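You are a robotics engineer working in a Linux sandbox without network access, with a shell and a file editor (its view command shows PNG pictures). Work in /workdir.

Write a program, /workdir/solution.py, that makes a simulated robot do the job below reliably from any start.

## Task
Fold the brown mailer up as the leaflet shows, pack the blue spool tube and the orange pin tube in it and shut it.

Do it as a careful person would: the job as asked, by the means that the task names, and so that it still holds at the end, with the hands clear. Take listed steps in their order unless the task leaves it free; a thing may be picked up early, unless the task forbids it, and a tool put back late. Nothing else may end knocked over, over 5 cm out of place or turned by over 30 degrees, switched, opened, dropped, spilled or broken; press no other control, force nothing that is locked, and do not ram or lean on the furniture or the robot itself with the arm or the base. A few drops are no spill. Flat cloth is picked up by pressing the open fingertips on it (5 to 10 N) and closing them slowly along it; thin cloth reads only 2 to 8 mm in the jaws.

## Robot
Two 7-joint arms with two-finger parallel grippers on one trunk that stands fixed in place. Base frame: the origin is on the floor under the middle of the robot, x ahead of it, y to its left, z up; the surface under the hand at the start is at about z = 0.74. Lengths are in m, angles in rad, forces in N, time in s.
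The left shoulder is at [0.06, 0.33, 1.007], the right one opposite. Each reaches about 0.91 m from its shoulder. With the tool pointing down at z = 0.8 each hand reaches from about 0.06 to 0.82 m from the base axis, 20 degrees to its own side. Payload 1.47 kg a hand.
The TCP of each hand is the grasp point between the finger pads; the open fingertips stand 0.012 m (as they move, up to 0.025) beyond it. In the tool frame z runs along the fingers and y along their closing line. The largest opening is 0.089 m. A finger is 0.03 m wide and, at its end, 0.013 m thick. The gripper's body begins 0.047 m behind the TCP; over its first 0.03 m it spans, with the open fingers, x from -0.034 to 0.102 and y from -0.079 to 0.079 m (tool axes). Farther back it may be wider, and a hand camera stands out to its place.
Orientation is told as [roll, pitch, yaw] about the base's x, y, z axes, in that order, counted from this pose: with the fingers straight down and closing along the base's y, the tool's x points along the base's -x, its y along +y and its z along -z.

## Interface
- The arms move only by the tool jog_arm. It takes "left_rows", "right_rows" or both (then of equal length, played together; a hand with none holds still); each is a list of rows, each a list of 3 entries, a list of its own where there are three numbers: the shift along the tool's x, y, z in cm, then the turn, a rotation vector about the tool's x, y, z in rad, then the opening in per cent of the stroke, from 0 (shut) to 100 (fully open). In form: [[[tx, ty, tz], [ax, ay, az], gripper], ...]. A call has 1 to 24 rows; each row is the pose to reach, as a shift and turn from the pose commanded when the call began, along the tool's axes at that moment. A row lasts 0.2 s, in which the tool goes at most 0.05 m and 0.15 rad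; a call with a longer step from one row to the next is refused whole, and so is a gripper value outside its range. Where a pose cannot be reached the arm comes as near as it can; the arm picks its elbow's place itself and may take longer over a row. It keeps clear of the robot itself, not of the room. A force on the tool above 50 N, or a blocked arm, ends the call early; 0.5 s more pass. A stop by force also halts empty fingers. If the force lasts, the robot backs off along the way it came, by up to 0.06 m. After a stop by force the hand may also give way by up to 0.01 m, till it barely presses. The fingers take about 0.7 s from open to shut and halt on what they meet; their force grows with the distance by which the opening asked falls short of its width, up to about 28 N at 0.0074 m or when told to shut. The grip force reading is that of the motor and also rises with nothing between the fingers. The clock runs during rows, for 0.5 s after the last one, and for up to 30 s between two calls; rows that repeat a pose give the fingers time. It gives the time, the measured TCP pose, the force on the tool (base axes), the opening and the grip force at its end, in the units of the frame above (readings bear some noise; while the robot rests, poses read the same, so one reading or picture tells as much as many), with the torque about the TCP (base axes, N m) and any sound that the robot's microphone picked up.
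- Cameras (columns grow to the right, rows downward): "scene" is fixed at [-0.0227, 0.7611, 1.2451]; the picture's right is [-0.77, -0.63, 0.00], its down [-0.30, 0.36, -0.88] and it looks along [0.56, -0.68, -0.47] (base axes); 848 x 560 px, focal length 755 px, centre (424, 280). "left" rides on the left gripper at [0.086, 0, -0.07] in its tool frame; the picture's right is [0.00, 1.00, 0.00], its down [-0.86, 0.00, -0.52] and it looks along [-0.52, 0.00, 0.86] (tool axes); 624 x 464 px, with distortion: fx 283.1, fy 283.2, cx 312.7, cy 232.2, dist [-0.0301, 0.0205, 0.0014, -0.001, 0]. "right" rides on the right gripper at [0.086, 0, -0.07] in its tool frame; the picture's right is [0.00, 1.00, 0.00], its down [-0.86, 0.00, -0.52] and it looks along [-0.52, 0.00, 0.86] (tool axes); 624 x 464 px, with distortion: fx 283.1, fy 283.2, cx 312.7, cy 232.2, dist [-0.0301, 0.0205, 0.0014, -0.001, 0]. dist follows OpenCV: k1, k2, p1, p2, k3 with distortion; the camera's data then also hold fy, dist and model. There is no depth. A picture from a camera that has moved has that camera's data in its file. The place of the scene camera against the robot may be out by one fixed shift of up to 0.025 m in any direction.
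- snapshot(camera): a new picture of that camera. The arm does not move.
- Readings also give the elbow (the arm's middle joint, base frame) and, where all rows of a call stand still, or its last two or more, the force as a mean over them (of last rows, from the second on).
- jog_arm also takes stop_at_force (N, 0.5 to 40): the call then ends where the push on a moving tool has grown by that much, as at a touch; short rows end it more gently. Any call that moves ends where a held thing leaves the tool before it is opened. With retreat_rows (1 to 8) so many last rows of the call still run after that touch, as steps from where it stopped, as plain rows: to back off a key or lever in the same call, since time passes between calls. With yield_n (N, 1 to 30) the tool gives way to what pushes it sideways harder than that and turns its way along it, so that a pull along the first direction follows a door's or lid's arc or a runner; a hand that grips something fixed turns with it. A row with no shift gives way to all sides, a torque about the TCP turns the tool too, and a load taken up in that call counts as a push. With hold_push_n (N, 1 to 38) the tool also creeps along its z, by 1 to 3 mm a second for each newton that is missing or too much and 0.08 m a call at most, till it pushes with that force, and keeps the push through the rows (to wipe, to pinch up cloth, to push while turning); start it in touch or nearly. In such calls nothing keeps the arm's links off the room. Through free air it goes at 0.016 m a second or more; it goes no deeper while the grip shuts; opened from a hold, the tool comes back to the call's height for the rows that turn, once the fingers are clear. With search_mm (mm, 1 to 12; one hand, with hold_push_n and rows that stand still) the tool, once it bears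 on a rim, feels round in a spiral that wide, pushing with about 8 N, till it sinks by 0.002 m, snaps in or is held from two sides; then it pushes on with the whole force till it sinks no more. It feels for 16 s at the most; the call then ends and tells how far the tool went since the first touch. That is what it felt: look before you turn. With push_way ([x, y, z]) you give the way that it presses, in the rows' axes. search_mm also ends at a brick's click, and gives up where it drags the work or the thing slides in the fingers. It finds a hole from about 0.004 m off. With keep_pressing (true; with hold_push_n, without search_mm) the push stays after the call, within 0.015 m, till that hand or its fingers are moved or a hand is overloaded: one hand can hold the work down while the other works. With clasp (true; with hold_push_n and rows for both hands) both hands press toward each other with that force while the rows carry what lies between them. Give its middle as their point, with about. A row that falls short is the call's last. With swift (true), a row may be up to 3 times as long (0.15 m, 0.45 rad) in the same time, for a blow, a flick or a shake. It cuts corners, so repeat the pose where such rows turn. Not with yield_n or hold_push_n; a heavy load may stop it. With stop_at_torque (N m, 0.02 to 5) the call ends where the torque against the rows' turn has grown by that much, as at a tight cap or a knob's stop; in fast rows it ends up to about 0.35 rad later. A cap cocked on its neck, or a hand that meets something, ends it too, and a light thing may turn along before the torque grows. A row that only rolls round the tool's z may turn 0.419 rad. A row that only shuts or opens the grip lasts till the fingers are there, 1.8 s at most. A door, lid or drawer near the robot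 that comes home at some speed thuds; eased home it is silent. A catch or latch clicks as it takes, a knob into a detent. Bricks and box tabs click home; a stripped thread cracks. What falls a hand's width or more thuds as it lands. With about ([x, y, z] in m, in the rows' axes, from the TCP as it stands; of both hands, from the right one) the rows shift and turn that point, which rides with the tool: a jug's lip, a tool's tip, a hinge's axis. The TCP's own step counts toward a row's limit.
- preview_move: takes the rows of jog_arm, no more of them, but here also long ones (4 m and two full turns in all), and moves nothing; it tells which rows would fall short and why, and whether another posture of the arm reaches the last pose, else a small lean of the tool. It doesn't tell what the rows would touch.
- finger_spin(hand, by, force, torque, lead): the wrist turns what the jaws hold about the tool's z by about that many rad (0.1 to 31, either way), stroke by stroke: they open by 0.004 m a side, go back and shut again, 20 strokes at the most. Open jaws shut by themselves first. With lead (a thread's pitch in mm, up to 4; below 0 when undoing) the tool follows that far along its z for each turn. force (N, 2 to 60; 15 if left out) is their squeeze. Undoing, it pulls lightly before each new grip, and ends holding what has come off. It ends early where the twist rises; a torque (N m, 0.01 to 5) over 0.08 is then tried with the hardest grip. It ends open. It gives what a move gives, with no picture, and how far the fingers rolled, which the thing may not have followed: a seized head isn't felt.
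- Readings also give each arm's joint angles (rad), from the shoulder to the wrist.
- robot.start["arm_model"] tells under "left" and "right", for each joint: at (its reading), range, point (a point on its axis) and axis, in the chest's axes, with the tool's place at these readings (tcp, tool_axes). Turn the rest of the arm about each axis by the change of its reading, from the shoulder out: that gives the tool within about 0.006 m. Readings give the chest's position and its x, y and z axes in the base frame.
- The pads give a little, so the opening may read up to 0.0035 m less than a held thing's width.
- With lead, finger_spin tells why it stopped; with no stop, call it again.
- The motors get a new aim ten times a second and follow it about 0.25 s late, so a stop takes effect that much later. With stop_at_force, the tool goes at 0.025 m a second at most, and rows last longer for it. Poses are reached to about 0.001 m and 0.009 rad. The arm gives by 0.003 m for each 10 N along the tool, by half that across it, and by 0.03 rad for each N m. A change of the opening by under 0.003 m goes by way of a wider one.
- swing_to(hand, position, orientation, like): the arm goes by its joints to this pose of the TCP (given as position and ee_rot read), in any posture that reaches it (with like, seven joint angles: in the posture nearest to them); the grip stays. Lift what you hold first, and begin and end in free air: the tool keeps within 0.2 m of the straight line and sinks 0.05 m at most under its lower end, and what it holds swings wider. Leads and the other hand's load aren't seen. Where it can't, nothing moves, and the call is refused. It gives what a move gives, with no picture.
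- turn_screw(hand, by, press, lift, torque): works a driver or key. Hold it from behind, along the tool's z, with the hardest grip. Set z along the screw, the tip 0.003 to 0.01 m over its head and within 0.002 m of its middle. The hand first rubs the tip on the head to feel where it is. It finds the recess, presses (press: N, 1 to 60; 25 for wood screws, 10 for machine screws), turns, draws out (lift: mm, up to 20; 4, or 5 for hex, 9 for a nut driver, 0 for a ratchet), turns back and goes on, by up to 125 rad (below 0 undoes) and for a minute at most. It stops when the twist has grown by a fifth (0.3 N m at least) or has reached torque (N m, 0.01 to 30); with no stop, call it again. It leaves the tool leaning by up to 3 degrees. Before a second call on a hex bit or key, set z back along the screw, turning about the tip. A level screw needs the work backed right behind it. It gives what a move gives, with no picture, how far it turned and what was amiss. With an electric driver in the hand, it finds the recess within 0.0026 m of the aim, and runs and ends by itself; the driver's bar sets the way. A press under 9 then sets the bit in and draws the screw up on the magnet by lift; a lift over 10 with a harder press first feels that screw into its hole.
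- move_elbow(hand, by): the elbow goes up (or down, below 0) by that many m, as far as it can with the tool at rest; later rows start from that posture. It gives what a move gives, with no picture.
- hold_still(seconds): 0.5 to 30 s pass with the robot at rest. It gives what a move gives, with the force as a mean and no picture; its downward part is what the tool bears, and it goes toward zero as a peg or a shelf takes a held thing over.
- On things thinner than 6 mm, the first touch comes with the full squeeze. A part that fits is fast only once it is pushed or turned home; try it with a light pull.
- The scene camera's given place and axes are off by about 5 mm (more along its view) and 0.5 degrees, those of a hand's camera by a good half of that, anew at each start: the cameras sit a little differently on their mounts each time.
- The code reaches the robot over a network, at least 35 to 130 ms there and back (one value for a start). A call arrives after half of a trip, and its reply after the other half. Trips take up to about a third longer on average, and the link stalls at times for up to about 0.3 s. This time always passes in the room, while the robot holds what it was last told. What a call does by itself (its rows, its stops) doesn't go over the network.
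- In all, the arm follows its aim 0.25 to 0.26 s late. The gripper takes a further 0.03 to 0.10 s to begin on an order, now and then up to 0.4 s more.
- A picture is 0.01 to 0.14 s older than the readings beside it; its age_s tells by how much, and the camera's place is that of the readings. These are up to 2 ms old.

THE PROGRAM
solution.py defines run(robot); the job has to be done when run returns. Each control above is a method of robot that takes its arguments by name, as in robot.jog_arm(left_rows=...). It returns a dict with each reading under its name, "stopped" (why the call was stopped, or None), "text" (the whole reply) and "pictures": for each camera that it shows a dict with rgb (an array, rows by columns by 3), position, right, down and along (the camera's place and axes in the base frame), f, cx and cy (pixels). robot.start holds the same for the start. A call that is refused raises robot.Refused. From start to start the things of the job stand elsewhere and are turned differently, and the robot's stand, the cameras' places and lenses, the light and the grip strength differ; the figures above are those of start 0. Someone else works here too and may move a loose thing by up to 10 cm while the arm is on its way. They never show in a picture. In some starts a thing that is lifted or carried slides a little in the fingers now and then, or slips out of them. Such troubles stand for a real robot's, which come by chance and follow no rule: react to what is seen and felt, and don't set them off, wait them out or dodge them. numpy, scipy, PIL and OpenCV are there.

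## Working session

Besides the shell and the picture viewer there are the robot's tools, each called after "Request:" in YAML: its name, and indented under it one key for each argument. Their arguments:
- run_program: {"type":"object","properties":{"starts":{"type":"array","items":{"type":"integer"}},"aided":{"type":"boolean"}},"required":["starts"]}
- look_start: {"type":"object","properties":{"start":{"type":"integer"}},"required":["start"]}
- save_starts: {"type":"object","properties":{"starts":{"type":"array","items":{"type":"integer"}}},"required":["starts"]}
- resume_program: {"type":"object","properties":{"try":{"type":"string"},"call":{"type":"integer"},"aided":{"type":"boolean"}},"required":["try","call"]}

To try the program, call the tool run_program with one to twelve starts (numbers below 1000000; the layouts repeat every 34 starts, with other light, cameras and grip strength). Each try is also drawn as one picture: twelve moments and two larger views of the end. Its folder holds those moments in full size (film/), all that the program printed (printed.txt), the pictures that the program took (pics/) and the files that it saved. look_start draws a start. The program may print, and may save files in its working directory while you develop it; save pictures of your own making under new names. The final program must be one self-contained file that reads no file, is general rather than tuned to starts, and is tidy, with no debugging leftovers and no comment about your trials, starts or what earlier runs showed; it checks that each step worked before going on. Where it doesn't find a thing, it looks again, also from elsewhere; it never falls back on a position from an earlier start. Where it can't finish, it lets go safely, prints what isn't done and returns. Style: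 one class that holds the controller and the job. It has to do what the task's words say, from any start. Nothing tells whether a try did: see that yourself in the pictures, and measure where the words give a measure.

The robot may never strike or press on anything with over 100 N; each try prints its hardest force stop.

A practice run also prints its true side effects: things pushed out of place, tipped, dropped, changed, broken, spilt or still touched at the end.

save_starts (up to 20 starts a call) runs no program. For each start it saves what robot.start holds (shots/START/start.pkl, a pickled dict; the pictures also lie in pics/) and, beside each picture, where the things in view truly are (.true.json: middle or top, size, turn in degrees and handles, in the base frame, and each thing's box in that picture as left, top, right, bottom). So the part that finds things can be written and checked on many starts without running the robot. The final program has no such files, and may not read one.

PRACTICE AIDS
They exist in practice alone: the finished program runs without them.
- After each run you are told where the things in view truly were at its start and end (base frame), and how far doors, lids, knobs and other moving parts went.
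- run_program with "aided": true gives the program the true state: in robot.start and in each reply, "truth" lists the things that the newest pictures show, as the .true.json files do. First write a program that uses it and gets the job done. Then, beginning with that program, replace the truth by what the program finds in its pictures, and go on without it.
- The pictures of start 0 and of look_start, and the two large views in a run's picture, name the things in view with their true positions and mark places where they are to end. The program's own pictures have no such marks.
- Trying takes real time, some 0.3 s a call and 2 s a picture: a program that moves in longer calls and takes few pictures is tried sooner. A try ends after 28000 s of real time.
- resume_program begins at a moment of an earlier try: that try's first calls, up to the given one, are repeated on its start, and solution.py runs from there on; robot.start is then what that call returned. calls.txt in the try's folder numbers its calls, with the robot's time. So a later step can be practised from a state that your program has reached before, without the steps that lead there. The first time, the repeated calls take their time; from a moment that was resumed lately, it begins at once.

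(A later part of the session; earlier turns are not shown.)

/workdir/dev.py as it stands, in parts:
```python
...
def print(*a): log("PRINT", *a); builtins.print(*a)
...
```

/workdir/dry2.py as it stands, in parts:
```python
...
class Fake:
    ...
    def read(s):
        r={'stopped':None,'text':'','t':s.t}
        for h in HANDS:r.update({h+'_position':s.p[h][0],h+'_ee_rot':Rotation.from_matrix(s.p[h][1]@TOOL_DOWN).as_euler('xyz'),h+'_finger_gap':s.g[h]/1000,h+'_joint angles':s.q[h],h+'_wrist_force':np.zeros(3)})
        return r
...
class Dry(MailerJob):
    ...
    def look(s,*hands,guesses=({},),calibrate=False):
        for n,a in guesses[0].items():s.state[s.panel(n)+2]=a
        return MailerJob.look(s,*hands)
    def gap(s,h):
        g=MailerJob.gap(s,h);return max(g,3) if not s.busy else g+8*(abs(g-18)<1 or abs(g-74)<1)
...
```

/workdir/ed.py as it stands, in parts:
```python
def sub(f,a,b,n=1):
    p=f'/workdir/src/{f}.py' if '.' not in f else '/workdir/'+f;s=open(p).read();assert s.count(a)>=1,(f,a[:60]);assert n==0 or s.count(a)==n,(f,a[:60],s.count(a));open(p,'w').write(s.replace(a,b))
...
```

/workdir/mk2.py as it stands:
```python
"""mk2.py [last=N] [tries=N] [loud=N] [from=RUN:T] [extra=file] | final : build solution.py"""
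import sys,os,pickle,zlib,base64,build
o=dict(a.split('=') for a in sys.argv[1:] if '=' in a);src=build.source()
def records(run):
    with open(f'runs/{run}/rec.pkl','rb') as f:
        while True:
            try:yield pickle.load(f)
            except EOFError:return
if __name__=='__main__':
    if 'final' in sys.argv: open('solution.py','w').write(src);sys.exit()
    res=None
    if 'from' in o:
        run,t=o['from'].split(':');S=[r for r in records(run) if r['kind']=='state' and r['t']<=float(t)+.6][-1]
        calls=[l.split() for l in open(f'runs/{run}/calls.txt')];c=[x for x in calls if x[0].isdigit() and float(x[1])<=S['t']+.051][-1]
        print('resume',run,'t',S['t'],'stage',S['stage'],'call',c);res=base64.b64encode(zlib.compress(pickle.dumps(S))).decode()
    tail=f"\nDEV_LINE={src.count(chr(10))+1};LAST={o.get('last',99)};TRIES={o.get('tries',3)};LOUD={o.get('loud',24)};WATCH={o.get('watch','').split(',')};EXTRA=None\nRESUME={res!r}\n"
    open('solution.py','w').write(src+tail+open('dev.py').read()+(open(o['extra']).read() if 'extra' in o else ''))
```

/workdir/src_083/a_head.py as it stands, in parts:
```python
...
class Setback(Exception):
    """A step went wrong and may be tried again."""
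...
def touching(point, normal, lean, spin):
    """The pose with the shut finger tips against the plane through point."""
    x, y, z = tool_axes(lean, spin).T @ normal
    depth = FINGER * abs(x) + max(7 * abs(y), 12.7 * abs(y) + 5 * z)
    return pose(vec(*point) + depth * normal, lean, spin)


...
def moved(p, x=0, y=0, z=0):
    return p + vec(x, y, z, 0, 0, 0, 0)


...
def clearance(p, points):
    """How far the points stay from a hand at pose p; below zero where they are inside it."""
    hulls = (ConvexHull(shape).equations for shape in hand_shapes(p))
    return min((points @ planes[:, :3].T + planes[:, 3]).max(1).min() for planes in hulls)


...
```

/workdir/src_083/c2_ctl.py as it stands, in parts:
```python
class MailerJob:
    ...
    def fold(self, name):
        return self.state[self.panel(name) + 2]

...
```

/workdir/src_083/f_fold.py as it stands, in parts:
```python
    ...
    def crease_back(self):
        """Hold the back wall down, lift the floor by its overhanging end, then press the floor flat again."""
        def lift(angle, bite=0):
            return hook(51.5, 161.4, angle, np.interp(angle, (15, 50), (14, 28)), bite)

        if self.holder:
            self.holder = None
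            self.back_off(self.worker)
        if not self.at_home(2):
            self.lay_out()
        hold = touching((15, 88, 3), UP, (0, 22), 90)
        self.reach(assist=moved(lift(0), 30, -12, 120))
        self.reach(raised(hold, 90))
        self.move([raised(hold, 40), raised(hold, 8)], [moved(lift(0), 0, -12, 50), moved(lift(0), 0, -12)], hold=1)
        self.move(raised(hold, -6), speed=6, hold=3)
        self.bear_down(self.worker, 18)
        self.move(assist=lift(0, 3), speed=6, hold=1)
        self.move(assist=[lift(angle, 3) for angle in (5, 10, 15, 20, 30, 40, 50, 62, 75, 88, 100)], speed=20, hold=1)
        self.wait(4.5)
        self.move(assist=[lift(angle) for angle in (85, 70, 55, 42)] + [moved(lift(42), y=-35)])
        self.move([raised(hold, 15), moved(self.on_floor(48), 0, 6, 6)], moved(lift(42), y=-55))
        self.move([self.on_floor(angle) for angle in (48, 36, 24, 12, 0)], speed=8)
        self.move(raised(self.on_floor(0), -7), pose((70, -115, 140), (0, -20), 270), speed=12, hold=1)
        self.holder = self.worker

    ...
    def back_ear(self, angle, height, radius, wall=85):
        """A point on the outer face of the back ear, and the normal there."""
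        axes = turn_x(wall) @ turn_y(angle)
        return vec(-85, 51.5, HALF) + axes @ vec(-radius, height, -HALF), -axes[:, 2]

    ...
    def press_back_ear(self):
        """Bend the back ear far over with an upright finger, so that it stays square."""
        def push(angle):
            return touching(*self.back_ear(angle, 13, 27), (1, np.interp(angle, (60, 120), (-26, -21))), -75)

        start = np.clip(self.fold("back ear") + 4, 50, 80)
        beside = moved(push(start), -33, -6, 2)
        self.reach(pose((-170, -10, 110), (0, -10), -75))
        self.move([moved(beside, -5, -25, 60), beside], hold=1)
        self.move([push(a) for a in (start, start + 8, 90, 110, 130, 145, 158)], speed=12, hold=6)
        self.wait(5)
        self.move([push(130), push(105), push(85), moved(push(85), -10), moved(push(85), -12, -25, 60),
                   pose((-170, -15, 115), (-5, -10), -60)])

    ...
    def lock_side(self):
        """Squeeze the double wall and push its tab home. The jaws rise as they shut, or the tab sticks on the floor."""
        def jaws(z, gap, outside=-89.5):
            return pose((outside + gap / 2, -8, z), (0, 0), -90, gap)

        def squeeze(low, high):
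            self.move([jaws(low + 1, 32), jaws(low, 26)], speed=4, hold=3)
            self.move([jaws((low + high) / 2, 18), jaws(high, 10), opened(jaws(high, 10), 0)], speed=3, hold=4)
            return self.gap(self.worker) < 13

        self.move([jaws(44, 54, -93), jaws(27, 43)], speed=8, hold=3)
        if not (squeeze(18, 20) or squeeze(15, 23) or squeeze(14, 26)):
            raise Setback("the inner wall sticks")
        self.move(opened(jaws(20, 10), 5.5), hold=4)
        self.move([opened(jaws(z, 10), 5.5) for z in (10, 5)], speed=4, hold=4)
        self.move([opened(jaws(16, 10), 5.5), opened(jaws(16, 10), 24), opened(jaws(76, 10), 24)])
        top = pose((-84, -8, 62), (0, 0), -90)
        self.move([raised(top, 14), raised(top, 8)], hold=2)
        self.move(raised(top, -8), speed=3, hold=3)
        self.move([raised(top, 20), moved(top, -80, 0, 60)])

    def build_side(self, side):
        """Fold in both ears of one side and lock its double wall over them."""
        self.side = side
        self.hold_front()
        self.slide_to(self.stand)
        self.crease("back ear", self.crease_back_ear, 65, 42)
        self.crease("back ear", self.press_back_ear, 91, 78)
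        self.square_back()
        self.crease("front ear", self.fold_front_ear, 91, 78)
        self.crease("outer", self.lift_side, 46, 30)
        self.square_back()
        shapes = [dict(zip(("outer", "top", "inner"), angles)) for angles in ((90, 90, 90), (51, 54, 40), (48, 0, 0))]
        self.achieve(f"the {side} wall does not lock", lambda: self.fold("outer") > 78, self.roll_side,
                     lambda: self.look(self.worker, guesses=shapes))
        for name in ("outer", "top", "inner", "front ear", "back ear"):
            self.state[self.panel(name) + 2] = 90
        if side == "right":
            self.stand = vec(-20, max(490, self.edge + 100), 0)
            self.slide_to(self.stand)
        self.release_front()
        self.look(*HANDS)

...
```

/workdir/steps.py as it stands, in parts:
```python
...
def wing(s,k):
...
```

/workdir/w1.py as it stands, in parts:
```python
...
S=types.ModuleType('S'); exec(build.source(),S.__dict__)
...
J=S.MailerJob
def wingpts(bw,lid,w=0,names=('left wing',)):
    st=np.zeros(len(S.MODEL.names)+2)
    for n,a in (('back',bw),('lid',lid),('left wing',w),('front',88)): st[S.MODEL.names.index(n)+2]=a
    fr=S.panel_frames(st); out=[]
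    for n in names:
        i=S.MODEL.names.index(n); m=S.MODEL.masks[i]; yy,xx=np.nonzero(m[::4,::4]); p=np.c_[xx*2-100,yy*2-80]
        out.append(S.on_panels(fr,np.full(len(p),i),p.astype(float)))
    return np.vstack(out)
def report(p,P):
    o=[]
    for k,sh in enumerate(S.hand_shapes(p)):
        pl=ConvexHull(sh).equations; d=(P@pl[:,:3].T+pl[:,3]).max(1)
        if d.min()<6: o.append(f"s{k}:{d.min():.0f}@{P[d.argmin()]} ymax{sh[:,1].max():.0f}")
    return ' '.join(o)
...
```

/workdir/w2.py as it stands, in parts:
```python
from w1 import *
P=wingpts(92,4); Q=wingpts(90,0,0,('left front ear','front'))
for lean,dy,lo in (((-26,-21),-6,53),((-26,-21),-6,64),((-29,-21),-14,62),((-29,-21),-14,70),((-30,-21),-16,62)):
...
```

```bash
cd /workdir && cat > e91.py <<'E'
from ed import *
sub('f_fold','''        """Bend the back ear far over with an upright finger, so that it stays square."""
''','''        """Bend the back ear far over with an upright finger, so that it stays square.

        The hand comes in from the front, where its wrist cannot hook the lid's wing.
        """
''')
sub('f_fold','np.interp(angle, (60, 120), (-26, -21))), -75)','np.interp(angle, (66, 120), (-28, -21))), -75)')
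sub('f_fold','np.clip(self.fold("back ear") + 4, 50, 80)','np.clip(self.fold("back ear") + 4, 66, 80)')
sub('f_fold','beside = moved(push(start), -33, -6, 2)','beside = moved(push(start), -33, -15, 2)')
sub('f_fold','[moved(beside, -5, -25, 60), beside]','[moved(beside, -5, -16, 60), beside]')
sub('f_fold','return self.gap(self.worker) < 13','return 7 < self.gap(self.worker) < 13')
sub('f_fold','''            raise Setback("the inner wall sticks")
''','''            raise Setback("the double wall does not close")
        self.squeezed = self.side
''')
sub('f_fold','''lambda: self.fold("outer") > 78, self.roll_side,
                     lambda: self.look(self.worker, guesses=shapes))''','''lambda: self.squeezed == side and self.fold("outer") > 78,
                     self.roll_side, lambda: self.look(self.worker, guesses=shapes))''')
sub('c2_ctl','        self.holder = None\n        self.outlook','        self.holder = self.squeezed = None\n        self.outlook')
E
PYTHONPATH=. python3 e91.py && sed -n '/def press_back_ear/,/def square_back/p' src/f_fold.py && python3 - <<'E'
from w1 import *
P=wingpts(92,4); Q=wingpts(90,0,0,('left front ear','front'))
def push(a): return S.touching(*J.back_ear(None,a,13,27),(1,np.interp(a,(66,120),(-28,-21))),-75)
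p0=push(66); b=S.moved(p0,-33,-15,2); top=S.moved(b,-5,-16,60)
for p in [top,(top+b)/2,b,.75*b+.25*p0,(b+p0)/2,.25*b+.75*p0]+[push(a) for a in (66,74,90,110)]: print('  ',p[:3],report(p,P),' | front',round(S.clearance(p,Q)))
E
head -30 dry2.py; grep -n "squeezed" src/*.py; awk 'length>125' src/*.py | wc -l
```

```text
    def press_back_ear(self):
        """Bend the back ear far over with an upright finger, so that it stays square.

        The hand comes in from the front, where its wrist cannot hook the lid's wing.
        """
        def push(angle):
            return touching(*self.back_ear(angle, 13, 27), (1, np.interp(angle, (66, 120), (-28, -21))), -75)

        start = np.clip(self.fold("back ear") + 4, 66, 80)
        beside = moved(push(start), -33, -15, 2)
        self.reach(pose((-170, -10, 110), (0, -10), -75))
        self.move([moved(beside, -5, -16, 60), beside], hold=1)
        self.move([push(a) for a in (start, start + 8, 90, 110, 130, 145, 158)], speed=12, hold=6)
        self.wait(5)
        self.move([push(130), push(105), push(85), moved(push(85), -10), moved(push(85), -12, -25, 60),
                   pose((-170, -15, 115), (-5, -10), -60)])

    def square_back(self):
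   [-153.    5.   78.]   | front 56
   [-150.   13.   48.]   | front 31
   [-148.   21.   18.]   | front 20
   [-140.   25.   17.]   | front 21
   [-131.   29.   17.] s0:4@[-85.  45. 100.] ymax39 s1:3@[-121.   41.  136.] ymax38  | front 19
   [-123.   33.   16.] s0:2@[-79.  45. 100.] ymax42 s1:0@[-115.   41.  136.] ymax41  | front 17
   [-115.   36.   16.] s0:1@[-77.  45. 100.] ymax46 s1:-2@[-107.   41.  138.] ymax45  | front 15
   [-112.   32.   16.] s0:3@[-77.  45.  98.] ymax44 s1:-1@[-103.   41.  136.] ymax43  | front 18
   [-102.   26.   17.] s1:0@[-93.  41. 136.] ymax41  | front 15
   [-89.  23.  17.] s1:-1@[-81.  41. 136.] ymax43  | front 12
"""dry2.py full|lay starts... : the real program against a kinematic stand-in"""
import sys,build,tr,geo,pickle
exec(build.source())
np.set_printoptions(precision=0,suppress=True,linewidth=200)
c1={};exec(open('core1.py').read().replace("_f=open('log.txt','w')","").replace("_q=open('q.txt','w')",""),c1)
EDGE={i:390 for i in(2,7,11,13,24,30)};EDGE.update({i:440 for i in(3,6,9,10,20,21,23,26,29,31,33)});EDGE.update({0:295,15:295,16:295,18:270,26:416,3:420})
WALL=[480,635,645,645,485,490,545,640,635,685,535,690,635,590,630,535,535,540,635,685,690,540,585,590,700,590,640,625,650,500,645,630,635,595]
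SHORT=dict(zip(MODEL.names[1:],'fw bw lid tuck lfe lbe lw lo lt li rfe rbe rw ro rt ri'.split()))
def segd(a,b,c,d):
    u=np.linspace(0,1,8)[:,None];return np.linalg.norm((a+(b-a)*u)[:,None]-(c+(d-c)*u)[None],axis=2).min()
class Fake:
    class Refused(Exception):pass
    def __init__(s,i):
        s.start=tr.start(i);s.i=i;s.q={h:np.array(s.start[h+'_joint angles']) for h in HANDS};s.t=0;s.notes={}
        s.p={h:(np.array(s.start[h+'_position']),TOOL_DOWN.copy()) for h in HANDS};s.g={h:OPEN for h in HANDS}
    def read(s):
        r={'stopped':None,'text':'','t':s.t}
        for h in HANDS:r.update({h+'_position':s.p[h][0],h+'_ee_rot':Rotation.from_matrix(s.p[h][1]@TOOL_DOWN).as_euler('xyz'),h+'_finger_gap':s.g[h]/1000,h+'_joint angles':s.q[h],h+'_wrist_force':np.zeros(3)})
        return r
    def note(s,k,v,mx=False):
        f=sys._getframe();n=[]
        while f:
            if f.f_code.co_filename=='<string>' and f.f_code.co_name not in('jog','move','swing','reach','achieve','crease','<lambda>','run','bring'):n.append(f'{f.f_code.co_name}:{f.f_lineno}')
            f=f.f_back
        d=s.notes.setdefault((n+['survey'])[0]+(' R' if s.job.side=='right' else ''),{});d[k]=(max if mx else min)(d.get(k,v),v)
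    def check(s,hands,box):
        J={h:forward(h,s.q[h]) for h in HANDS};ps={h:(to_room(J[h][0]),TO_ROOM@J[h][1],s.g[h]/.888) for h in HANDS};job=s.job
        for h in hands:
            m=np.minimum(s.q[h]-JOINT_LOW,JOINT_HIGH-s.q[h]);j=m.argmin()
            if m[j]<.15:s.note(f'{h[0]}q{j+1}',round(m[j],2))
src/c2_ctl.py:22:        self.holder = self.squeezed = None
src/f_fold.py:290:        self.squeezed = self.side
src/f_fold.py:311:        self.achieve(f"the {side} wall does not lock", lambda: self.squeezed == side and self.fold("outer") > 78,
0
```

```bash
cd /workdir && python3 mk2.py final && python3 -c "import ast;ast.parse(open('solution.py').read())" && python3 -m pyflakes solution.py 2>/dev/null; cp solution.py final_085.py; rm -rf src_085; cp -r src src_085; wc -l solution.py; timeout 200 python3 dry2.py full 5 2>&1 | grep -i "press_back\|lock_side\|roll_side\|Error\|Stopped\|folded" | cut -c1-200
```

```text
1785 solution.py
    crease_back:1333 hh=5; roll_side:1572 lq7=0.13; roll_side:1573 lq7=0.0; roll_side:1574 lq7=0.08;
```

```bash
cd /workdir && sed -n 1571,1575p solution.py; sed -n '30,200p' dry2.py | grep -n "gap\|g\[" | cut -c1-220; timeout 200 python3 dry2.py full 5 2>&1 | cut -c1-400 | tail
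```

```text
            before = moved(astride(start), -8)
            self.reach(raised(before, 90))
            self.move([raised(before, 60), before], speed=12, hold=1)
            self.move([astride(a) for a in (start, 65, 78, 90)] + [astride(90, 56)], speed=8, hold=3)
        else:
27:                s.p[h]=new;s.g[h]=r[i][2]*.888
64:    def gap(s,h):
65:        g=MailerJob.gap(s,h);return max(g,3) if not s.busy else g+8*(abs(g-18)<1 or abs(g-74)<1)
67:    def set_down(s,tube,way,down,gap):
68:        MailerJob.set_down(s,tube,way,down,gap);s.true[tube.name]=s.tubes[tube.name]=np.r_[down[:2],down[5]+90*(down[6]>50),3*s.state[3:].any(),0];s.log.append('' if s.state[3:].any() else str(down[:2]))
UNFINISHED the left wall does not lock
5 home[-40. 412.] o [345. 475.] drags 4 t 357 LEAF-SWEPT
    crease_back:1333 hh=5; roll_side:1572 lq7=0.13; roll_side:1573 lq7=0.0; roll_side:1574 lq7=0.08;
```

Request:
run_program:
  starts: [358,359,360,361,362,363,364,365,366,367,368,369]

```text
start 358: the program ran to its end; ended at 807 s after 427 calls; force stops 0; side effects: none; picture: runs/085_start358/film.png
truly, at the start (base frame, m): brown mailer middle [0.524, -0.006, 0.741], turned -11.0 degrees; blue spool tube middle [0.476, 0.33, 0.753], turned -106.0 degrees; brown mailer inside top [0.525, -0.002, 0.743], turned -11.0 degrees; orange pin tube middle [0.413, -0.321, 0.753], turned -159.0 degrees; brown mailer front wall middle [0.509, -0.085, 0.741], turned to 0.0 degrees (shut 90.0, open 0.0); brown mailer left front ear middle [0.404, -0.064, 0.741], turned to -0.0 degrees (shut 90.0, open 0.0); brown mailer right front ear middle [0.615, -0.104, 0.741], turned to -0.0 degrees (shut 90.0, open 0.0); brown mailer left outer wall middle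 [0.408, 0.016, 0.741], turned to -0.0 degrees (shut 90.0, open 0.0); brown mailer left lid wing middle [0.457, 0.17, 0.741], turned to 0.0 degrees (shut 90.0, open 0.0); brown mailer left wall top middle [0.376, 0.022, 0.741], turned to -0.0 degrees (shut 90.0, open 0.0); brown mailer left back ear middle [0.433, 0.092, 0.741], turned to 0.0 degrees (shut 90.0, open 0.0); brown mailer right outer wall middle [0.64, -0.028, 0.741], turned to -0.0 degrees (shut 90.0, open 0.0); brown mailer left inner wall middle [0.344, 0.028, 0.741], turned to -0.0 degrees (shut 90.0, open 0.0); brown mailer lid middle [0.554, 0.152, 0.741], turned to -0.0 degrees (shut 90.0, open 0.0); brown mailer tuck flap middle [0.568, 0.226, 0.741], turned to -0.0 degrees (shut 90.0, open 0.0); brown mailer right wall top middle [0.672, -0.034, 0.741], turned to -0.0 degrees (shut 90.0, open 0.0)
truly, at the end (base frame, m): brown mailer middle [0.492, 0.022, 0.741], turned -90.0 degrees; brown mailer right wall top middle [0.492, -0.064, 0.8], turned to 91.3 degrees (shut 90.0, open 0.0); brown mailer left wall top middle [0.491, 0.107, 0.8], turned to 92.7 degrees (shut 90.0, open 0.0); brown mailer right lid wing middle [0.493, -0.054, 0.777], turned to 92.7 degrees (shut 90.0, open 0.0); brown mailer right outer wall middle [0.492, -0.067, 0.771], turned to 89.5 degrees (shut 90.0, open 0.0); brown mailer left outer wall middle [0.491, 0.11, 0.771], turned to 89.5 degrees (shut 90.0, open 0.0); brown mailer right inner wall middle [0.492, -0.06, 0.772], turned to 88.0 degrees (shut 90.0, open 0.0); brown mailer left inner wall middle [0.491, 0.103, 0.771], turned to 86.6 degrees (shut 90.0, open 0.0); brown mailer lid middle [0.492, 0.022, 0.798], turned to 91.3 degrees (shut 90.0, open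 0.0); brown mailer back wall middle [0.542, 0.022, 0.771], turned to 91.3 degrees (shut 90.0, open 0.0); brown mailer front wall middle [0.439, 0.021, 0.771], turned to 88.5 degrees (shut 90.0, open 0.0); brown mailer tuck flap middle [0.443, 0.021, 0.77], turned to 88.2 degrees (shut 90.0, open 0.0)
truly, parts that move: brown mailer front wall turns from 90 (shut) to 0 (open) degrees: 0 at the start, 0 to 137.1 on the way, 88.5 at the end; brown mailer left front ear turns from 90 (shut) to 0 (open) degrees: -0 at the start, -4.7 to 158 on the way, 89.4 at the end; brown mailer right front ear turns from 90 (shut) to 0 (open) degrees: -0 at the start, -4.7 to 159.4 on the way, 89.5 at the end; brown mailer left outer wall turns from 90 (shut) to 0 (open) degrees: -0 at the start, -0.1 to 90.4 on the way, 89.5 at the end; brown mailer left lid wing turns from 90 (shut) to 0 (open) degrees: 0 at the start, 0 to 156 on the way, 91 at the end; brown mailer left wall top turns from 90 (shut) to 0 (open) degrees: -0 at the start, -0 to 95.9 on the way, 92.7 at the end; brown mailer left back ear turns from 90 (shut) to 0 (open) degrees: 0 at the start, -34.6 to 150 on the way, 89.5 at the end; brown mailer right outer wall turns from 90 (shut) to 0 (open) degrees: -0 at the start, -0.1 to 90.4 on the way, 89.5 at the end
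The mailer is folded, packed and shut.

start 359: the program ran to its end; ended at 779 s after 412 calls; force stops 0; side effects: none; picture: runs/085_start359/film.png
truly, at the start (base frame, m): brown mailer middle [0.553, 0.041, 0.741], turned -106.0 degrees; blue spool tube middle [0.466, 0.258, 0.753], turned 15.0 degrees; brown mailer inside top [0.557, 0.04, 0.743], turned -106.0 degrees; orange pin tube middle [0.441, -0.249, 0.753], turned -149.0 degrees; brown mailer right inner wall middle [0.503, -0.135, 0.741], turned to -0.0 degrees (shut 90.0, open 0.0); brown mailer right wall top middle [0.512, -0.104, 0.741], turned to -0.0 degrees (shut 90.0, open 0.0); brown mailer right front ear middle [0.447, -0.041, 0.741], turned to -0.0 degrees (shut 90.0, open 0.0); brown mailer right outer wall middle [0.521, -0.072, 0.741], turned to -0.0 degrees (shut 90.0, open 0.0); brown mailer right back ear middle [0.6, -0.084, 0.741], turned to 0.0 degrees (shut 90.0, open 0.0); brown mailer front wall middle [0.475, 0.063, 0.741], turned to 0.0 degrees (shut 90.0, open 0.0); brown mailer left front ear middle [0.505, 0.166, 0.741], turned to -0.0 degrees (shut 90.0, open 0.0); brown mailer right lid wing middle [0.681, -0.097, 0.741], turned to 0.0 degrees (shut 90.0, open 0.0); brown mailer back wall middle [0.631, 0.019, 0.741], turned to -0.0 degrees (shut 90.0, open 0.0); brown mailer left wall top middle [0.593, 0.187, 0.741], turned to -0.0 degrees (shut 90.0, open 0.0); brown mailer left outer wall middle [0.584, 0.155, 0.741], turned to -0.0 degrees (shut 90.0, open 0.0); brown mailer left inner wall middle [0.602, 0.217, 0.741], turned to -0.0 degrees (shut 90.0, open 0.0)
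truly, at the end (base frame, m): brown mailer middle [0.492, 0.028, 0.741], turned -89.0 degrees; brown mailer left wall top middle [0.49, 0.113, 0.8], turned to 90.9 degrees (shut 90.0, open 0.0); brown mailer right wall top middle [0.494, -0.058, 0.8], turned to 92.6 degrees (shut 90.0, open 0.0); brown mailer right lid wing middle [0.495, -0.048, 0.777], turned to 93.1 degrees (shut 90.0, open 0.0); brown mailer left outer wall middle [0.49, 0.116, 0.771], turned to 89.5 degrees (shut 90.0, open 0.0); brown mailer right outer wall middle [0.494, -0.061, 0.771], turned to 89.5 degrees (shut 90.0, open 0.0); brown mailer left inner wall middle [0.49, 0.109, 0.772], turned to 88.4 degrees (shut 90.0, open 0.0); brown mailer right inner wall middle [0.494, -0.054, 0.771], turned to 86.7 degrees (shut 90.0, open 0.0); brown mailer lid middle [0.492, 0.028, 0.798], turned to 91.4 degrees (shut 90.0, open 0.0); brown mailer back wall middle [0.543, 0.029, 0.771], turned to 91.3 degrees (shut 90.0, open 0.0); brown mailer front wall middle [0.44, 0.026, 0.771], turned to 89.0 degrees (shut 90.0, open 0.0); brown mailer tuck flap middle [0.443, 0.026, 0.77], turned to 88.2 degrees (shut 90.0, open 0.0)
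truly, parts that move: brown mailer right inner wall turns from 90 (shut) to 0 (open) degrees: -0 at the start, -0 to 109.3 on the way, 86.7 at the end; brown mailer right wall top turns from 90 (shut) to 0 (open) degrees: -0 at the start, -0.4 to 98.8 on the way, 92.6 at the end; brown mailer right front ear turns from 90 (shut) to 0 (open) degrees: -0 at the start, -6.6 to 160.3 on the way, 89.4 at the end; brown mailer right outer wall turns from 90 (shut) to 0 (open) degrees: -0 at the start, -0 to 90.5 on the way, 89.5 at the end; brown mailer right back ear turns from 90 (shut) to 0 (open) degrees: 0 at the start, -34.4 to 158 on the way, 89.5 at the end; brown mailer front wall turns from 90 (shut) to 0 (open) degrees: 0 at the start, 0 to 138 on the way, 89 at the end; brown mailer left front ear turns from 90 (shut) to 0 (open) degrees: -0 at the start, -6.6 to 159.7 on the way, 89.4 at the end; brown mailer right lid wing turns from 90 (shut) to 0 (open) degrees: 0 at the start, -2.7 to 159 on the way, 93.1 at the end
The mailer is folded, packed and shut.

start 360: the program ran to its end; ended at 739 s after 382 calls; force stops 0; side effects: none; picture: runs/085_start360/film.png
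truly, at the start (base frame, m): brown mailer middle [0.602, -0.105, 0.741], turned -59.0 degrees; blue spool tube middle [0.622, 0.266, 0.753], turned -70.0 degrees; brown mailer inside top [0.606, -0.103, 0.743], turned -59.0 degrees; orange pin tube middle [0.817, -0.208, 0.753], turned -99.0 degrees; brown mailer left inner wall middle [0.509, 0.052, 0.741], turned to -0.0 degrees (shut 90.0, open 0.0); brown mailer left wall top middle [0.525, 0.025, 0.741], turned to -0.0 degrees (shut 90.0, open 0.0); brown mailer left outer wall middle [0.542, -0.003, 0.741], turned to -0.0 degrees (shut 90.0, open 0.0); brown mailer front wall middle [0.533, -0.146, 0.741], turned to 0.0 degrees (shut 90.0, open 0.0); brown mailer left front ear middle [0.479, -0.053, 0.741], turned to -0.0 degrees (shut 90.0, open 0.0); brown mailer left back ear middle [0.616, 0.028, 0.741], turned to 0.0 degrees (shut 90.0, open 0.0); brown mailer right front ear middle [0.589, -0.238, 0.741], turned to -0.0 degrees (shut 90.0, open 0.0); brown mailer left lid wing middle [0.69, 0.062, 0.741], turned to 0.0 degrees (shut 90.0, open 0.0); brown mailer right outer wall middle [0.662, -0.206, 0.741], turned to -0.0 degrees (shut 90.0, open 0.0); brown mailer right wall top middle [0.679, -0.234, 0.741], turned to -0.0 degrees (shut 90.0, open 0.0); brown mailer right inner wall middle [0.695, -0.262, 0.741], turned to -0.0 degrees (shut 90.0, open 0.0); brown mailer back wall middle [0.672, -0.063, 0.741], turned to -0.0 degrees (shut 90.0, open 0.0)
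truly, at the end (base frame, m): brown mailer middle [0.544, 0.026, 0.741], turned -87.0 degrees; brown mailer right wall top middle [0.548, -0.059, 0.8], turned to 89.9 degrees (shut 90.0, open 0.0); brown mailer left wall top middle [0.539, 0.111, 0.8], turned to 93.2 degrees (shut 90.0, open 0.0); brown mailer right lid wing middle [0.549, -0.051, 0.777], turned to 91.5 degrees (shut 90.0, open 0.0); brown mailer right outer wall middle [0.548, -0.063, 0.771], turned to 89.5 degrees (shut 90.0, open 0.0); brown mailer left outer wall middle [0.539, 0.114, 0.771], turned to 89.5 degrees (shut 90.0, open 0.0); brown mailer right inner wall middle [0.548, -0.056, 0.772], turned to 89.4 degrees (shut 90.0, open 0.0); brown mailer left inner wall middle [0.539, 0.107, 0.771], turned to 86.1 degrees (shut 90.0, open 0.0); brown mailer lid middle [0.544, 0.026, 0.798], turned to 91.3 degrees (shut 90.0, open 0.0); brown mailer front wall middle [0.492, 0.023, 0.771], turned to 89.0 degrees (shut 90.0, open 0.0); brown mailer back wall middle [0.594, 0.028, 0.771], turned to 91.3 degrees (shut 90.0, open 0.0)
truly, parts that move: brown mailer left inner wall turns from 90 (shut) to 0 (open) degrees: -0 at the start, -0 to 108.9 on the way, 86.1 at the end; brown mailer left wall top turns from 90 (shut) to 0 (open) degrees: -0 at the start, -0 to 98.2 on the way, 93.2 at the end; brown mailer left outer wall turns from 90 (shut) to 0 (open) degrees: -0 at the start, -0.1 to 90.4 on the way, 89.5 at the end; brown mailer front wall turns from 90 (shut) to 0 (open) degrees: 0 at the start, 0 to 135.1 on the way, 89 at the end; brown mailer left front ear turns from 90 (shut) to 0 (open) degrees: -0 at the start, -1.5 to 160 on the way, 89.4 at the end; brown mailer left back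 ear turns from 90 (shut) to 0 (open) degrees: 0 at the start, -34 to 148.5 on the way, 89.4 at the end; brown mailer right front ear turns from 90 (shut) to 0 (open) degrees: -0 at the start, -1.5 to 159 on the way, 89.5 at the end; brown mailer left lid wing turns from 90 (shut) to 0 (open) degrees: 0 at the start, 0 to 158.3 on the way, 92.4 at the end
The mailer is folded, packed and shut.

start 361: the program ran to its end; ended at 772 s after 380 calls; force stops 0; side effects: none; picture: runs/085_start361/film.png
truly, at the start (base frame, m): brown mailer middle [0.603, 0.148, 0.741], turned -121.0 degrees; blue spool tube middle [0.545, 0.383, 0.753], turned -23.0 degrees; brown mailer inside top [0.606, 0.146, 0.743], turned -121.0 degrees; orange pin tube middle [0.663, -0.263, 0.753], turned -72.0 degrees; brown mailer right inner wall middle [0.508, -0.008, 0.741], turned to -0.0 degrees (shut 90.0, open 0.0); brown mailer right wall top middle [0.525, 0.019, 0.741], turned to -0.0 degrees (shut 90.0, open 0.0); brown mailer right outer wall middle [0.542, 0.047, 0.741], turned to -0.0 degrees (shut 90.0, open 0.0); brown mailer right front ear middle [0.479, 0.098, 0.741], turned to -0.0 degrees (shut 90.0, open 0.0); brown mailer right back ear middle [0.615, 0.015, 0.741], turned to 0.0 degrees (shut 90.0, open 0.0); brown mailer front wall middle [0.533, 0.19, 0.741], turned to 0.0 degrees (shut 90.0, open 0.0); brown mailer right lid wing middle [0.689, -0.019, 0.741], turned to 0.0 degrees (shut 90.0, open 0.0); brown mailer left front ear middle [0.59, 0.282, 0.741], turned to -0.0 degrees (shut 90.0, open 0.0); brown mailer back wall middle [0.672, 0.107, 0.741], turned to -0.0 degrees (shut 90.0, open 0.0); brown mailer lid middle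 [0.74, 0.066, 0.741], turned to -0.0 degrees (shut 90.0, open 0.0); brown mailer left outer wall middle [0.663, 0.25, 0.741], turned to -0.0 degrees (shut 90.0, open 0.0); brown mailer left wall top middle [0.68, 0.278, 0.741], turned to -0.0 degrees (shut 90.0, open 0.0)
truly, at the end (base frame, m): brown mailer middle [0.548, 0.021, 0.741], turned -89.0 degrees; brown mailer right wall top middle [0.549, -0.065, 0.8], turned to 89.9 degrees (shut 90.0, open 0.0); brown mailer left wall top middle [0.547, 0.106, 0.8], turned to 92.3 degrees (shut 90.0, open 0.0); brown mailer right lid wing middle [0.55, -0.055, 0.777], turned to 92.7 degrees (shut 90.0, open 0.0); brown mailer right outer wall middle [0.549, -0.068, 0.771], turned to 89.5 degrees (shut 90.0, open 0.0); brown mailer right inner wall middle [0.549, -0.061, 0.772], turned to 89.4 degrees (shut 90.0, open 0.0); brown mailer left outer wall middle [0.547, 0.109, 0.771], turned to 89.5 degrees (shut 90.0, open 0.0); brown mailer left inner wall middle [0.547, 0.102, 0.771], turned to 87.0 degrees (shut 90.0, open 0.0); brown mailer lid middle [0.548, 0.021, 0.798], turned to 91.4 degrees (shut 90.0, open 0.0); brown mailer back wall middle [0.599, 0.021, 0.771], turned to 91.3 degrees (shut 90.0, open 0.0); brown mailer front wall middle [0.496, 0.02, 0.771], turned to 89.0 degrees (shut 90.0, open 0.0)
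truly, parts that move: brown mailer right inner wall turns from 90 (shut) to 0 (open) degrees: -0 at the start, -0 to 108.8 on the way, 89.4 at the end; brown mailer right wall top turns from 90 (shut) to 0 (open) degrees: -0 at the start, -0.4 to 99.1 on the way, 89.9 at the end; brown mailer right outer wall turns from 90 (shut) to 0 (open) degrees: -0 at the start, -0.1 to 90.5 on the way, 89.5 at the end; brown mailer right front ear turns from 90 (shut) to 0 (open) degrees: -0 at the start, -3.5 to 159.6 on the way, 89.5 at the end; brown mailer right back ear turns from 90 (shut) to 0 (open) degrees: 0 at the start, -34 to 159.5 on the way, 89.4 at the end; brown mailer front wall turns from 90 (shut) to 0 (open) degrees: 0 at the start, 0 to 136.3 on the way, 89 at the end; brown mailer right lid wing turns from 90 (shut) to 0 (open) degrees: 0 at the start, 0 to 158.9 on the way, 92.7 at the end; brown mailer left front ear turns from 90 (shut) to 0 (open) degrees: -0 at the start, -3.5 to 158.3 on the way, 89.4 at the end
The mailer is folded, packed and shut.

start 362: the program ran to its end; ended at 1275 s after 750 calls; force stops 7, the hardest at 50 N; side effects: none; picture: runs/085_start362/film.png
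truly, at the start (base frame, m): brown mailer middle [0.474, 0.183, 0.742], turned -119.0 degrees; blue spool tube middle [0.413, 0.409, 0.753], turned -59.0 degrees; brown mailer inside top [0.477, 0.181, 0.744], turned -119.0 degrees; orange pin tube middle [0.483, -0.335, 0.753], turned -20.0 degrees; brown mailer right lid wing middle [0.566, 0.019, 0.742], turned to 0.6 degrees (shut 90.0, open 0.0); brown mailer right back ear middle [0.491, 0.051, 0.742], turned to 0.9 degrees (shut 90.0, open 0.0); brown mailer right inner wall middle [0.385, 0.023, 0.742], turned to 0.1 degrees (shut 90.0, open 0.0); brown mailer right wall top middle [0.401, 0.051, 0.742], turned to 0.1 degrees (shut 90.0, open 0.0); brown mailer right outer wall middle [0.416, 0.08, 0.742], turned to 0.6 degrees (shut 90.0, open 0.0); brown mailer left front ear middle [0.456, 0.316, 0.743], turned to -0.0 degrees (shut 90.0, open 0.0); brown mailer left outer wall middle [0.531, 0.286, 0.743], turned to -0.5 degrees (shut 90.0, open 0.0); brown mailer left wall top middle [0.547, 0.315, 0.743], turned to -0.2 degrees (shut 90.0, open 0.0); brown mailer left inner wall middle [0.563, 0.343, 0.743], turned to -0.0 degrees (shut 90.0, open 0.0); brown mailer lid middle [0.614, 0.105, 0.742], turned to 0.3 degrees (shut 90.0, open 0.0); brown mailer front wall middle [0.403, 0.222, 0.742], turned to -0.0 degrees (shut 90.0, open 0.0); brown mailer back wall middle [0.545, 0.144, 0.742], turned to -0.1 degrees (shut 90.0, open 0.0)
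truly, at the end (base frame, m): brown mailer middle [0.493, 0.021, 0.741], turned -89.0 degrees; brown mailer right wall top middle [0.494, -0.065, 0.8], turned to 91.0 degrees (shut 90.0, open 0.0); brown mailer left wall top middle [0.492, 0.106, 0.8], turned to 89.5 degrees (shut 90.0, open 0.0); brown mailer right lid wing middle [0.495, -0.055, 0.777], turned to 92.5 degrees (shut 90.0, open 0.0); brown mailer right outer wall middle [0.494, -0.068, 0.771], turned to 89.5 degrees (shut 90.0, open 0.0); brown mailer left outer wall middle [0.492, 0.109, 0.771], turned to 89.5 degrees (shut 90.0, open 0.0); brown mailer right inner wall middle [0.494, -0.061, 0.772], turned to 88.3 degrees (shut 90.0, open 0.0); brown mailer left inner wall middle [0.492, 0.102, 0.772], turned to 89.8 degrees (shut 90.0, open 0.0); brown mailer lid middle [0.493, 0.021, 0.798], turned to 91.4 degrees (shut 90.0, open 0.0); brown mailer front wall middle [0.441, 0.02, 0.771], turned to 89.1 degrees (shut 90.0, open 0.0); brown mailer back wall middle [0.544, 0.021, 0.771], turned to 91.3 degrees (shut 90.0, open 0.0); leaflet middle [0.797, 0.056, 0.873], turned -100.0 degrees
truly, parts that move: brown mailer right lid wing turns from 90 (shut) to 0 (open) degrees: 0.6 at the start, -3.2 to 158.2 on the way, 92.5 at the end; brown mailer right back ear turns from 90 (shut) to 0 (open) degrees: 0.9 at the start, -34.2 to 162 on the way, 89.6 at the end; brown mailer right inner wall turns from 90 (shut) to 0 (open) degrees: 0.1 at the start, 0 to 109 on the way, 88.3 at the end; brown mailer right wall top turns from 90 (shut) to 0 (open) degrees: 0.1 at the start, -0.4 to 99 on the way, 91 at the end; brown mailer right outer wall turns from 90 (shut) to 0 (open) degrees: 0.6 at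 the start, -0.6 to 90.5 on the way, 89.5 at the end; brown mailer left front ear turns from 90 (shut) to 0 (open) degrees: -0 at the start, -6.1 to 158 on the way, 89.4 at the end; brown mailer left outer wall turns from 90 (shut) to 0 (open) degrees: -0.5 at the start, -0.6 to 90.4 on the way, 89.5 at the end; brown mailer left wall top turns from 90 (shut) to 0 (open) degrees: -0.2 at the start, -0.3 to 99.1 on the way, 89.5 at the end
The mailer is folded, packed and shut.

start 363: the program ran to its end; ended at 778 s after 388 calls; force stops 0; side effects: none; picture: runs/085_start363/film.png
truly, at the start (base frame, m): brown mailer middle [0.577, 0.02, 0.741], turned -33.0 degrees; blue spool tube middle [0.769, 0.309, 0.753], turned -18.0 degrees; brown mailer inside top [0.579, 0.023, 0.743], turned -33.0 degrees; orange pin tube middle [0.539, -0.253, 0.753], turned 92.0 degrees; brown mailer front wall middle [0.532, -0.047, 0.741], turned to 0.0 degrees (shut 90.0, open 0.0); brown mailer left front ear middle [0.443, 0.012, 0.741], turned to -0.0 degrees (shut 90.0, open 0.0); brown mailer left back ear middle [0.53, 0.145, 0.741], turned to 0.0 degrees (shut 90.0, open 0.0); brown mailer left inner wall middle [0.423, 0.12, 0.741], turned to -0.0 degrees (shut 90.0, open 0.0); brown mailer left lid wing middle [0.582, 0.208, 0.741], turned to 0.0 degrees (shut 90.0, open 0.0); brown mailer right front ear middle [0.623, -0.105, 0.741], turned to -0.0 degrees (shut 90.0, open 0.0); brown mailer left wall top middle [0.45, 0.103, 0.741], turned to -0.0 degrees (shut 90.0, open 0.0); brown mailer left outer wall middle [0.478, 0.085, 0.741], turned to -0.0 degrees (shut 90.0, open 0.0); brown mailer lid middle [0.664, 0.154, 0.741],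 turned to -0.0 degrees (shut 90.0, open 0.0); brown mailer back wall middle [0.621, 0.088, 0.741], turned to -0.0 degrees (shut 90.0, open 0.0); brown mailer right outer wall middle [0.675, -0.044, 0.741], turned to -0.0 degrees (shut 90.0, open 0.0); brown mailer tuck flap middle [0.706, 0.218, 0.741], turned to -0.0 degrees (shut 90.0, open 0.0)
truly, at the end (base frame, m): brown mailer middle [0.549, 0.021, 0.741], turned -89.0 degrees; brown mailer right wall top middle [0.55, -0.065, 0.8], turned to 89.0 degrees (shut 90.0, open 0.0); brown mailer left wall top middle [0.547, 0.106, 0.8], turned to 93.3 degrees (shut 90.0, open 0.0); brown mailer right lid wing middle [0.551, -0.056, 0.777], turned to 90.0 degrees (shut 90.0, open 0.0); brown mailer left lid wing middle [0.548, 0.097, 0.777], turned to 92.5 degrees (shut 90.0, open 0.0); brown mailer right outer wall middle [0.551, -0.068, 0.771], turned to 89.5 degrees (shut 90.0, open 0.0); brown mailer left outer wall middle [0.547, 0.109, 0.771], turned to 89.5 degrees (shut 90.0, open 0.0); brown mailer right inner wall middle [0.55, -0.061, 0.772], turned to 90.3 degrees (shut 90.0, open 0.0); brown mailer left inner wall middle [0.547, 0.102, 0.771], turned to 86.0 degrees (shut 90.0, open 0.0); brown mailer lid middle [0.549, 0.021, 0.798], turned to 91.3 degrees (shut 90.0, open 0.0); brown mailer back wall middle [0.6, 0.022, 0.771], turned to 91.3 degrees (shut 90.0, open 0.0); brown mailer front wall middle [0.497, 0.02, 0.771], turned to 89.0 degrees (shut 90.0, open 0.0)
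truly, parts that move: brown mailer front wall turns from 90 (shut) to 0 (open) degrees: 0 at the start, 0 to 136.9 on the way, 89 at the end; brown mailer left front ear turns from 90 (shut) to 0 (open) degrees: -0 at the start, -4.4 to 161.2 on the way, 89.4 at the end; brown mailer left back ear turns from 90 (shut) to 0 (open) degrees: 0 at the start, -29.7 to 150.5 on the way, 89.5 at the end; brown mailer left inner wall turns from 90 (shut) to 0 (open) degrees: -0 at the start, -0 to 108.4 on the way, 86 at the end; brown mailer left lid wing turns from 90 (shut) to 0 (open) degrees: 0 at the start, 0 to 158.1 on the way, 92.5 at the end; brown mailer right front ear turns from 90 (shut) to 0 (open) degrees: -0 at the start, -4.4 to 160.5 on the way, 89.5 at the end; brown mailer left wall top turns from 90 (shut) to 0 (open) degrees: -0 at the start, -0 to 98 on the way, 93.3 at the end; brown mailer left outer wall turns from 90 (shut) to 0 (open) degrees: -0 at the start, -0.1 to 90.4 on the way, 89.5 at the end
The mailer is folded, packed and shut.

start 364: the program ran to its end; ended at 762 s after 382 calls; force stops 0; side effects: none; picture: runs/085_start364/film.png
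truly, at the start (base frame, m): brown mailer middle [0.544, -0.059, 0.741], turned -97.0 degrees; blue spool tube middle [0.507, 0.253, 0.753], turned 137.0 degrees; brown mailer inside top [0.548, -0.059, 0.743], turned -97.0 degrees; orange pin tube middle [0.635, -0.27, 0.753], turned -138.0 degrees; brown mailer right inner wall middle [0.521, -0.24, 0.741], turned to -0.0 degrees (shut 90.0, open 0.0); brown mailer right wall top middle [0.525, -0.208, 0.741], turned to -0.0 degrees (shut 90.0, open 0.0); brown mailer left front ear middle [0.479, 0.058, 0.741], turned to -0.0 degrees (shut 90.0, open 0.0); brown mailer right outer wall middle [0.529, -0.176, 0.741], turned to -0.0 degrees (shut 90.0, open 0.0); brown mailer left inner wall middle [0.568, 0.123, 0.741], turned to -0.0 degrees (shut 90.0, open 0.0); brown mailer right back ear middle [0.61, -0.175, 0.741], turned to 0.0 degrees (shut 90.0, open 0.0); brown mailer left wall top middle [0.563, 0.091, 0.741], turned to -0.0 degrees (shut 90.0, open 0.0); brown mailer right front ear middle [0.452, -0.155, 0.741], turned to -0.0 degrees (shut 90.0, open 0.0); brown mailer left outer wall middle [0.559, 0.058, 0.741], turned to -0.0 degrees (shut 90.0, open 0.0); brown mailer right lid wing middle [0.691, -0.177, 0.741], turned to 0.0 degrees (shut 90.0, open 0.0); brown mailer front wall middle [0.464, -0.049, 0.741], turned to 0.0 degrees (shut 90.0, open 0.0); brown mailer left back ear middle [0.637, 0.038, 0.741], turned to 0.0 degrees (shut 90.0, open 0.0)
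truly, at the end (base frame, m): brown mailer middle [0.498, 0.021, 0.741], turned -89.0 degrees; brown mailer right wall top middle [0.5, -0.064, 0.8], turned to 93.2 degrees (shut 90.0, open 0.0); brown mailer left wall top middle [0.497, 0.107, 0.8], turned to 92.6 degrees (shut 90.0, open 0.0); brown mailer right lid wing middle [0.501, -0.055, 0.777], turned to 92.6 degrees (shut 90.0, open 0.0); brown mailer left lid wing middle [0.498, 0.098, 0.777], turned to 92.3 degrees (shut 90.0, open 0.0); brown mailer right outer wall middle [0.5, -0.067, 0.771], turned to 89.5 degrees (shut 90.0, open 0.0); brown mailer left outer wall middle [0.497, 0.11, 0.771], turned to 89.5 degrees (shut 90.0, open 0.0); brown mailer right inner wall middle [0.5, -0.06, 0.771], turned to 86.1 degrees (shut 90.0, open 0.0); brown mailer left inner wall middle [0.497, 0.103, 0.771], turned to 86.7 degrees (shut 90.0, open 0.0); brown mailer lid middle [0.499, 0.021, 0.798], turned to 91.4 degrees (shut 90.0, open 0.0); brown mailer back wall middle [0.549, 0.022, 0.771], turned to 91.3 degrees (shut 90.0, open 0.0); brown mailer front wall middle [0.446, 0.021, 0.771], turned to 89.0 degrees (shut 90.0, open 0.0); brown mailer tuck flap middle [0.45, 0.021, 0.77], turned to 88.2 degrees (shut 90.0, open 0.0)
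truly, parts that move: brown mailer right inner wall turns from 90 (shut) to 0 (open) degrees: -0 at the start, -0 to 109.8 on the way, 86.1 at the end; brown mailer right wall top turns from 90 (shut) to 0 (open) degrees: -0 at the start, -0.4 to 99.1 on the way, 93.2 at the end; brown mailer left front ear turns from 90 (shut) to 0 (open) degrees: -0 at the start, -5 to 159.1 on the way, 89.4 at the end; brown mailer right outer wall turns from 90 (shut) to 0 (open) degrees: -0 at the start, -0.1 to 90.5 on the way, 89.5 at the end; brown mailer left inner wall turns from 90 (shut) to 0 (open) degrees: -0 at the start, -0 to 109.1 on the way, 86.7 at the end; brown mailer right back ear turns from 90 (shut) to 0 (open) degrees: 0 at the start, -35.5 to 158.7 on the way, 89.4 at the end; brown mailer left wall top turns from 90 (shut) to 0 (open) degrees: -0 at the start, -0 to 98.4 on the way, 92.6 at the end; brown mailer right front ear turns from 90 (shut) to 0 (open) degrees: -0 at the start, -5 to 160.3 on the way, 89.4 at the end
The mailer is folded, packed and shut.

start 365: the program ran to its end; ended at 748 s after 406 calls; force stops 0; side effects: none; picture: runs/085_start365/film.png
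truly, at the start (base frame, m): brown mailer middle [0.514, -0.014, 0.741], turned -81.0 degrees; blue spool tube middle [0.513, 0.349, 0.753], turned -176.0 degrees; brown mailer inside top [0.518, -0.013, 0.743], turned -81.0 degrees; orange pin tube middle [0.488, -0.274, 0.753], turned 28.0 degrees; brown mailer right inner wall middle [0.544, -0.195, 0.741], turned to -0.0 degrees (shut 90.0, open 0.0); brown mailer right wall top middle [0.539, -0.163, 0.741], turned to -0.0 degrees (shut 90.0, open 0.0); brown mailer right outer wall middle [0.534, -0.131, 0.741], turned to -0.0 degrees (shut 90.0, open 0.0); brown mailer right back ear middle [0.61, -0.107, 0.741], turned to 0.0 degrees (shut 90.0, open 0.0); brown mailer left inner wall middle [0.485, 0.166, 0.741], turned to -0.0 degrees (shut 90.0, open 0.0); brown mailer left wall top middle [0.49, 0.135, 0.741], turned to -0.0 degrees (shut 90.0, open 0.0); brown mailer left front ear middle [0.419, 0.079, 0.741], turned to -0.0 degrees (shut 90.0, open 0.0); brown mailer left outer wall middle [0.495, 0.102, 0.741], turned to -0.0 degrees (shut 90.0, open 0.0); brown mailer right front ear middle [0.453, -0.133, 0.741], turned to -0.0 degrees (shut 90.0, open 0.0); brown mailer right lid wing middle [0.689, -0.085, 0.741], turned to 0.0 degrees (shut 90.0, open 0.0); brown mailer left back ear middle [0.576, 0.105, 0.741], turned to 0.0 degrees (shut 90.0, open 0.0); brown mailer back wall middle [0.595, -0.001, 0.741], turned to -0.0 degrees (shut 90.0, open 0.0)
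truly, at the end (base frame, m): brown mailer middle [0.486, 0.025, 0.741], turned -90.0 degrees; brown mailer right wall top middle [0.487, -0.06, 0.8], turned to 93.2 degrees (shut 90.0, open 0.0); brown mailer left wall top middle [0.485, 0.111, 0.8], turned to 93.0 degrees (shut 90.0, open 0.0); brown mailer right lid wing middle [0.488, -0.051, 0.777], turned to 91.6 degrees (shut 90.0, open 0.0); brown mailer right outer wall middle [0.487, -0.063, 0.771], turned to 89.6 degrees (shut 90.0, open 0.0); brown mailer left outer wall middle [0.485, 0.114, 0.771], turned to 89.5 degrees (shut 90.0, open 0.0); brown mailer right inner wall middle [0.487, -0.056, 0.771], turned to 86.1 degrees (shut 90.0, open 0.0); brown mailer left inner wall middle [0.485, 0.107, 0.771], turned to 86.3 degrees (shut 90.0, open 0.0); brown mailer lid middle [0.486, 0.025, 0.798], turned to 91.4 degrees (shut 90.0, open 0.0); brown mailer back wall middle [0.537, 0.026, 0.771], turned to 91.3 degrees (shut 90.0, open 0.0); brown mailer front wall middle [0.434, 0.025, 0.771], turned to 89.0 degrees (shut 90.0, open 0.0)
truly, parts that move: brown mailer right inner wall turns from 90 (shut) to 0 (open) degrees: -0 at the start, -0 to 109.7 on the way, 86.1 at the end; brown mailer right wall top turns from 90 (shut) to 0 (open) degrees: -0 at the start, -0.4 to 99 on the way, 93.2 at the end; brown mailer right outer wall turns from 90 (shut) to 0 (open) degrees: -0 at the start, -0 to 90.5 on the way, 89.6 at the end; brown mailer right back ear turns from 90 (shut) to 0 (open) degrees: 0 at the start, -36.2 to 163.5 on the way, 89.5 at the end; brown mailer left inner wall turns from 90 (shut) to 0 (open) degrees: -0 at the start, -0 to 109 on the way, 86.3 at the end; brown mailer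 left wall top turns from 90 (shut) to 0 (open) degrees: -0 at the start, -0 to 98.7 on the way, 93 at the end; brown mailer left front ear turns from 90 (shut) to 0 (open) degrees: -0 at the start, -5.6 to 160.6 on the way, 89.4 at the end; brown mailer left outer wall turns from 90 (shut) to 0 (open) degrees: -0 at the start, -0.1 to 90.4 on the way, 89.5 at the end
The mailer is folded, packed and shut.

start 366: the program ran to its end; ended at 863 s after 446 calls; force stops 0; side effects: none; picture: runs/085_start366/film.png
truly, at the start (base frame, m): brown mailer middle [0.616, 0.004, 0.741], turned -95.0 degrees; blue spool tube middle [0.562, 0.285, 0.753], turned 141.0 degrees; brown mailer inside top [0.62, 0.004, 0.743], turned -95.0 degrees; orange pin tube middle [0.714, -0.231, 0.753], turned 136.0 degrees; brown mailer right inner wall middle [0.601, -0.178, 0.741], turned to -0.0 degrees (shut 90.0, open 0.0); brown mailer right wall top middle [0.604, -0.146, 0.741], turned to -0.0 degrees (shut 90.0, open 0.0); brown mailer right outer wall middle [0.606, -0.113, 0.741], turned to -0.0 degrees (shut 90.0, open 0.0); brown mailer right front ear middle [0.528, -0.096, 0.741], turned to -0.0 degrees (shut 90.0, open 0.0); brown mailer right back ear middle [0.686, -0.109, 0.741], turned to 0.0 degrees (shut 90.0, open 0.0); brown mailer left front ear middle [0.545, 0.118, 0.741], turned to -0.0 degrees (shut 90.0, open 0.0); brown mailer right lid wing middle [0.768, -0.107, 0.741], turned to 0.0 degrees (shut 90.0, open 0.0); brown mailer front wall middle [0.535, 0.011, 0.741], turned to 0.0 degrees (shut 90.0, open 0.0); brown mailer left inner wall middle [0.631, 0.187, 0.741], turned to -0.0 degrees (shut 90.0, open 0.0);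 brown mailer left wall top middle [0.628, 0.155, 0.741], turned to -0.0 degrees (shut 90.0, open 0.0); brown mailer back wall middle [0.697, -0.002, 0.741], turned to -0.0 degrees (shut 90.0, open 0.0); brown mailer left outer wall middle [0.625, 0.122, 0.741], turned to -0.0 degrees (shut 90.0, open 0.0)
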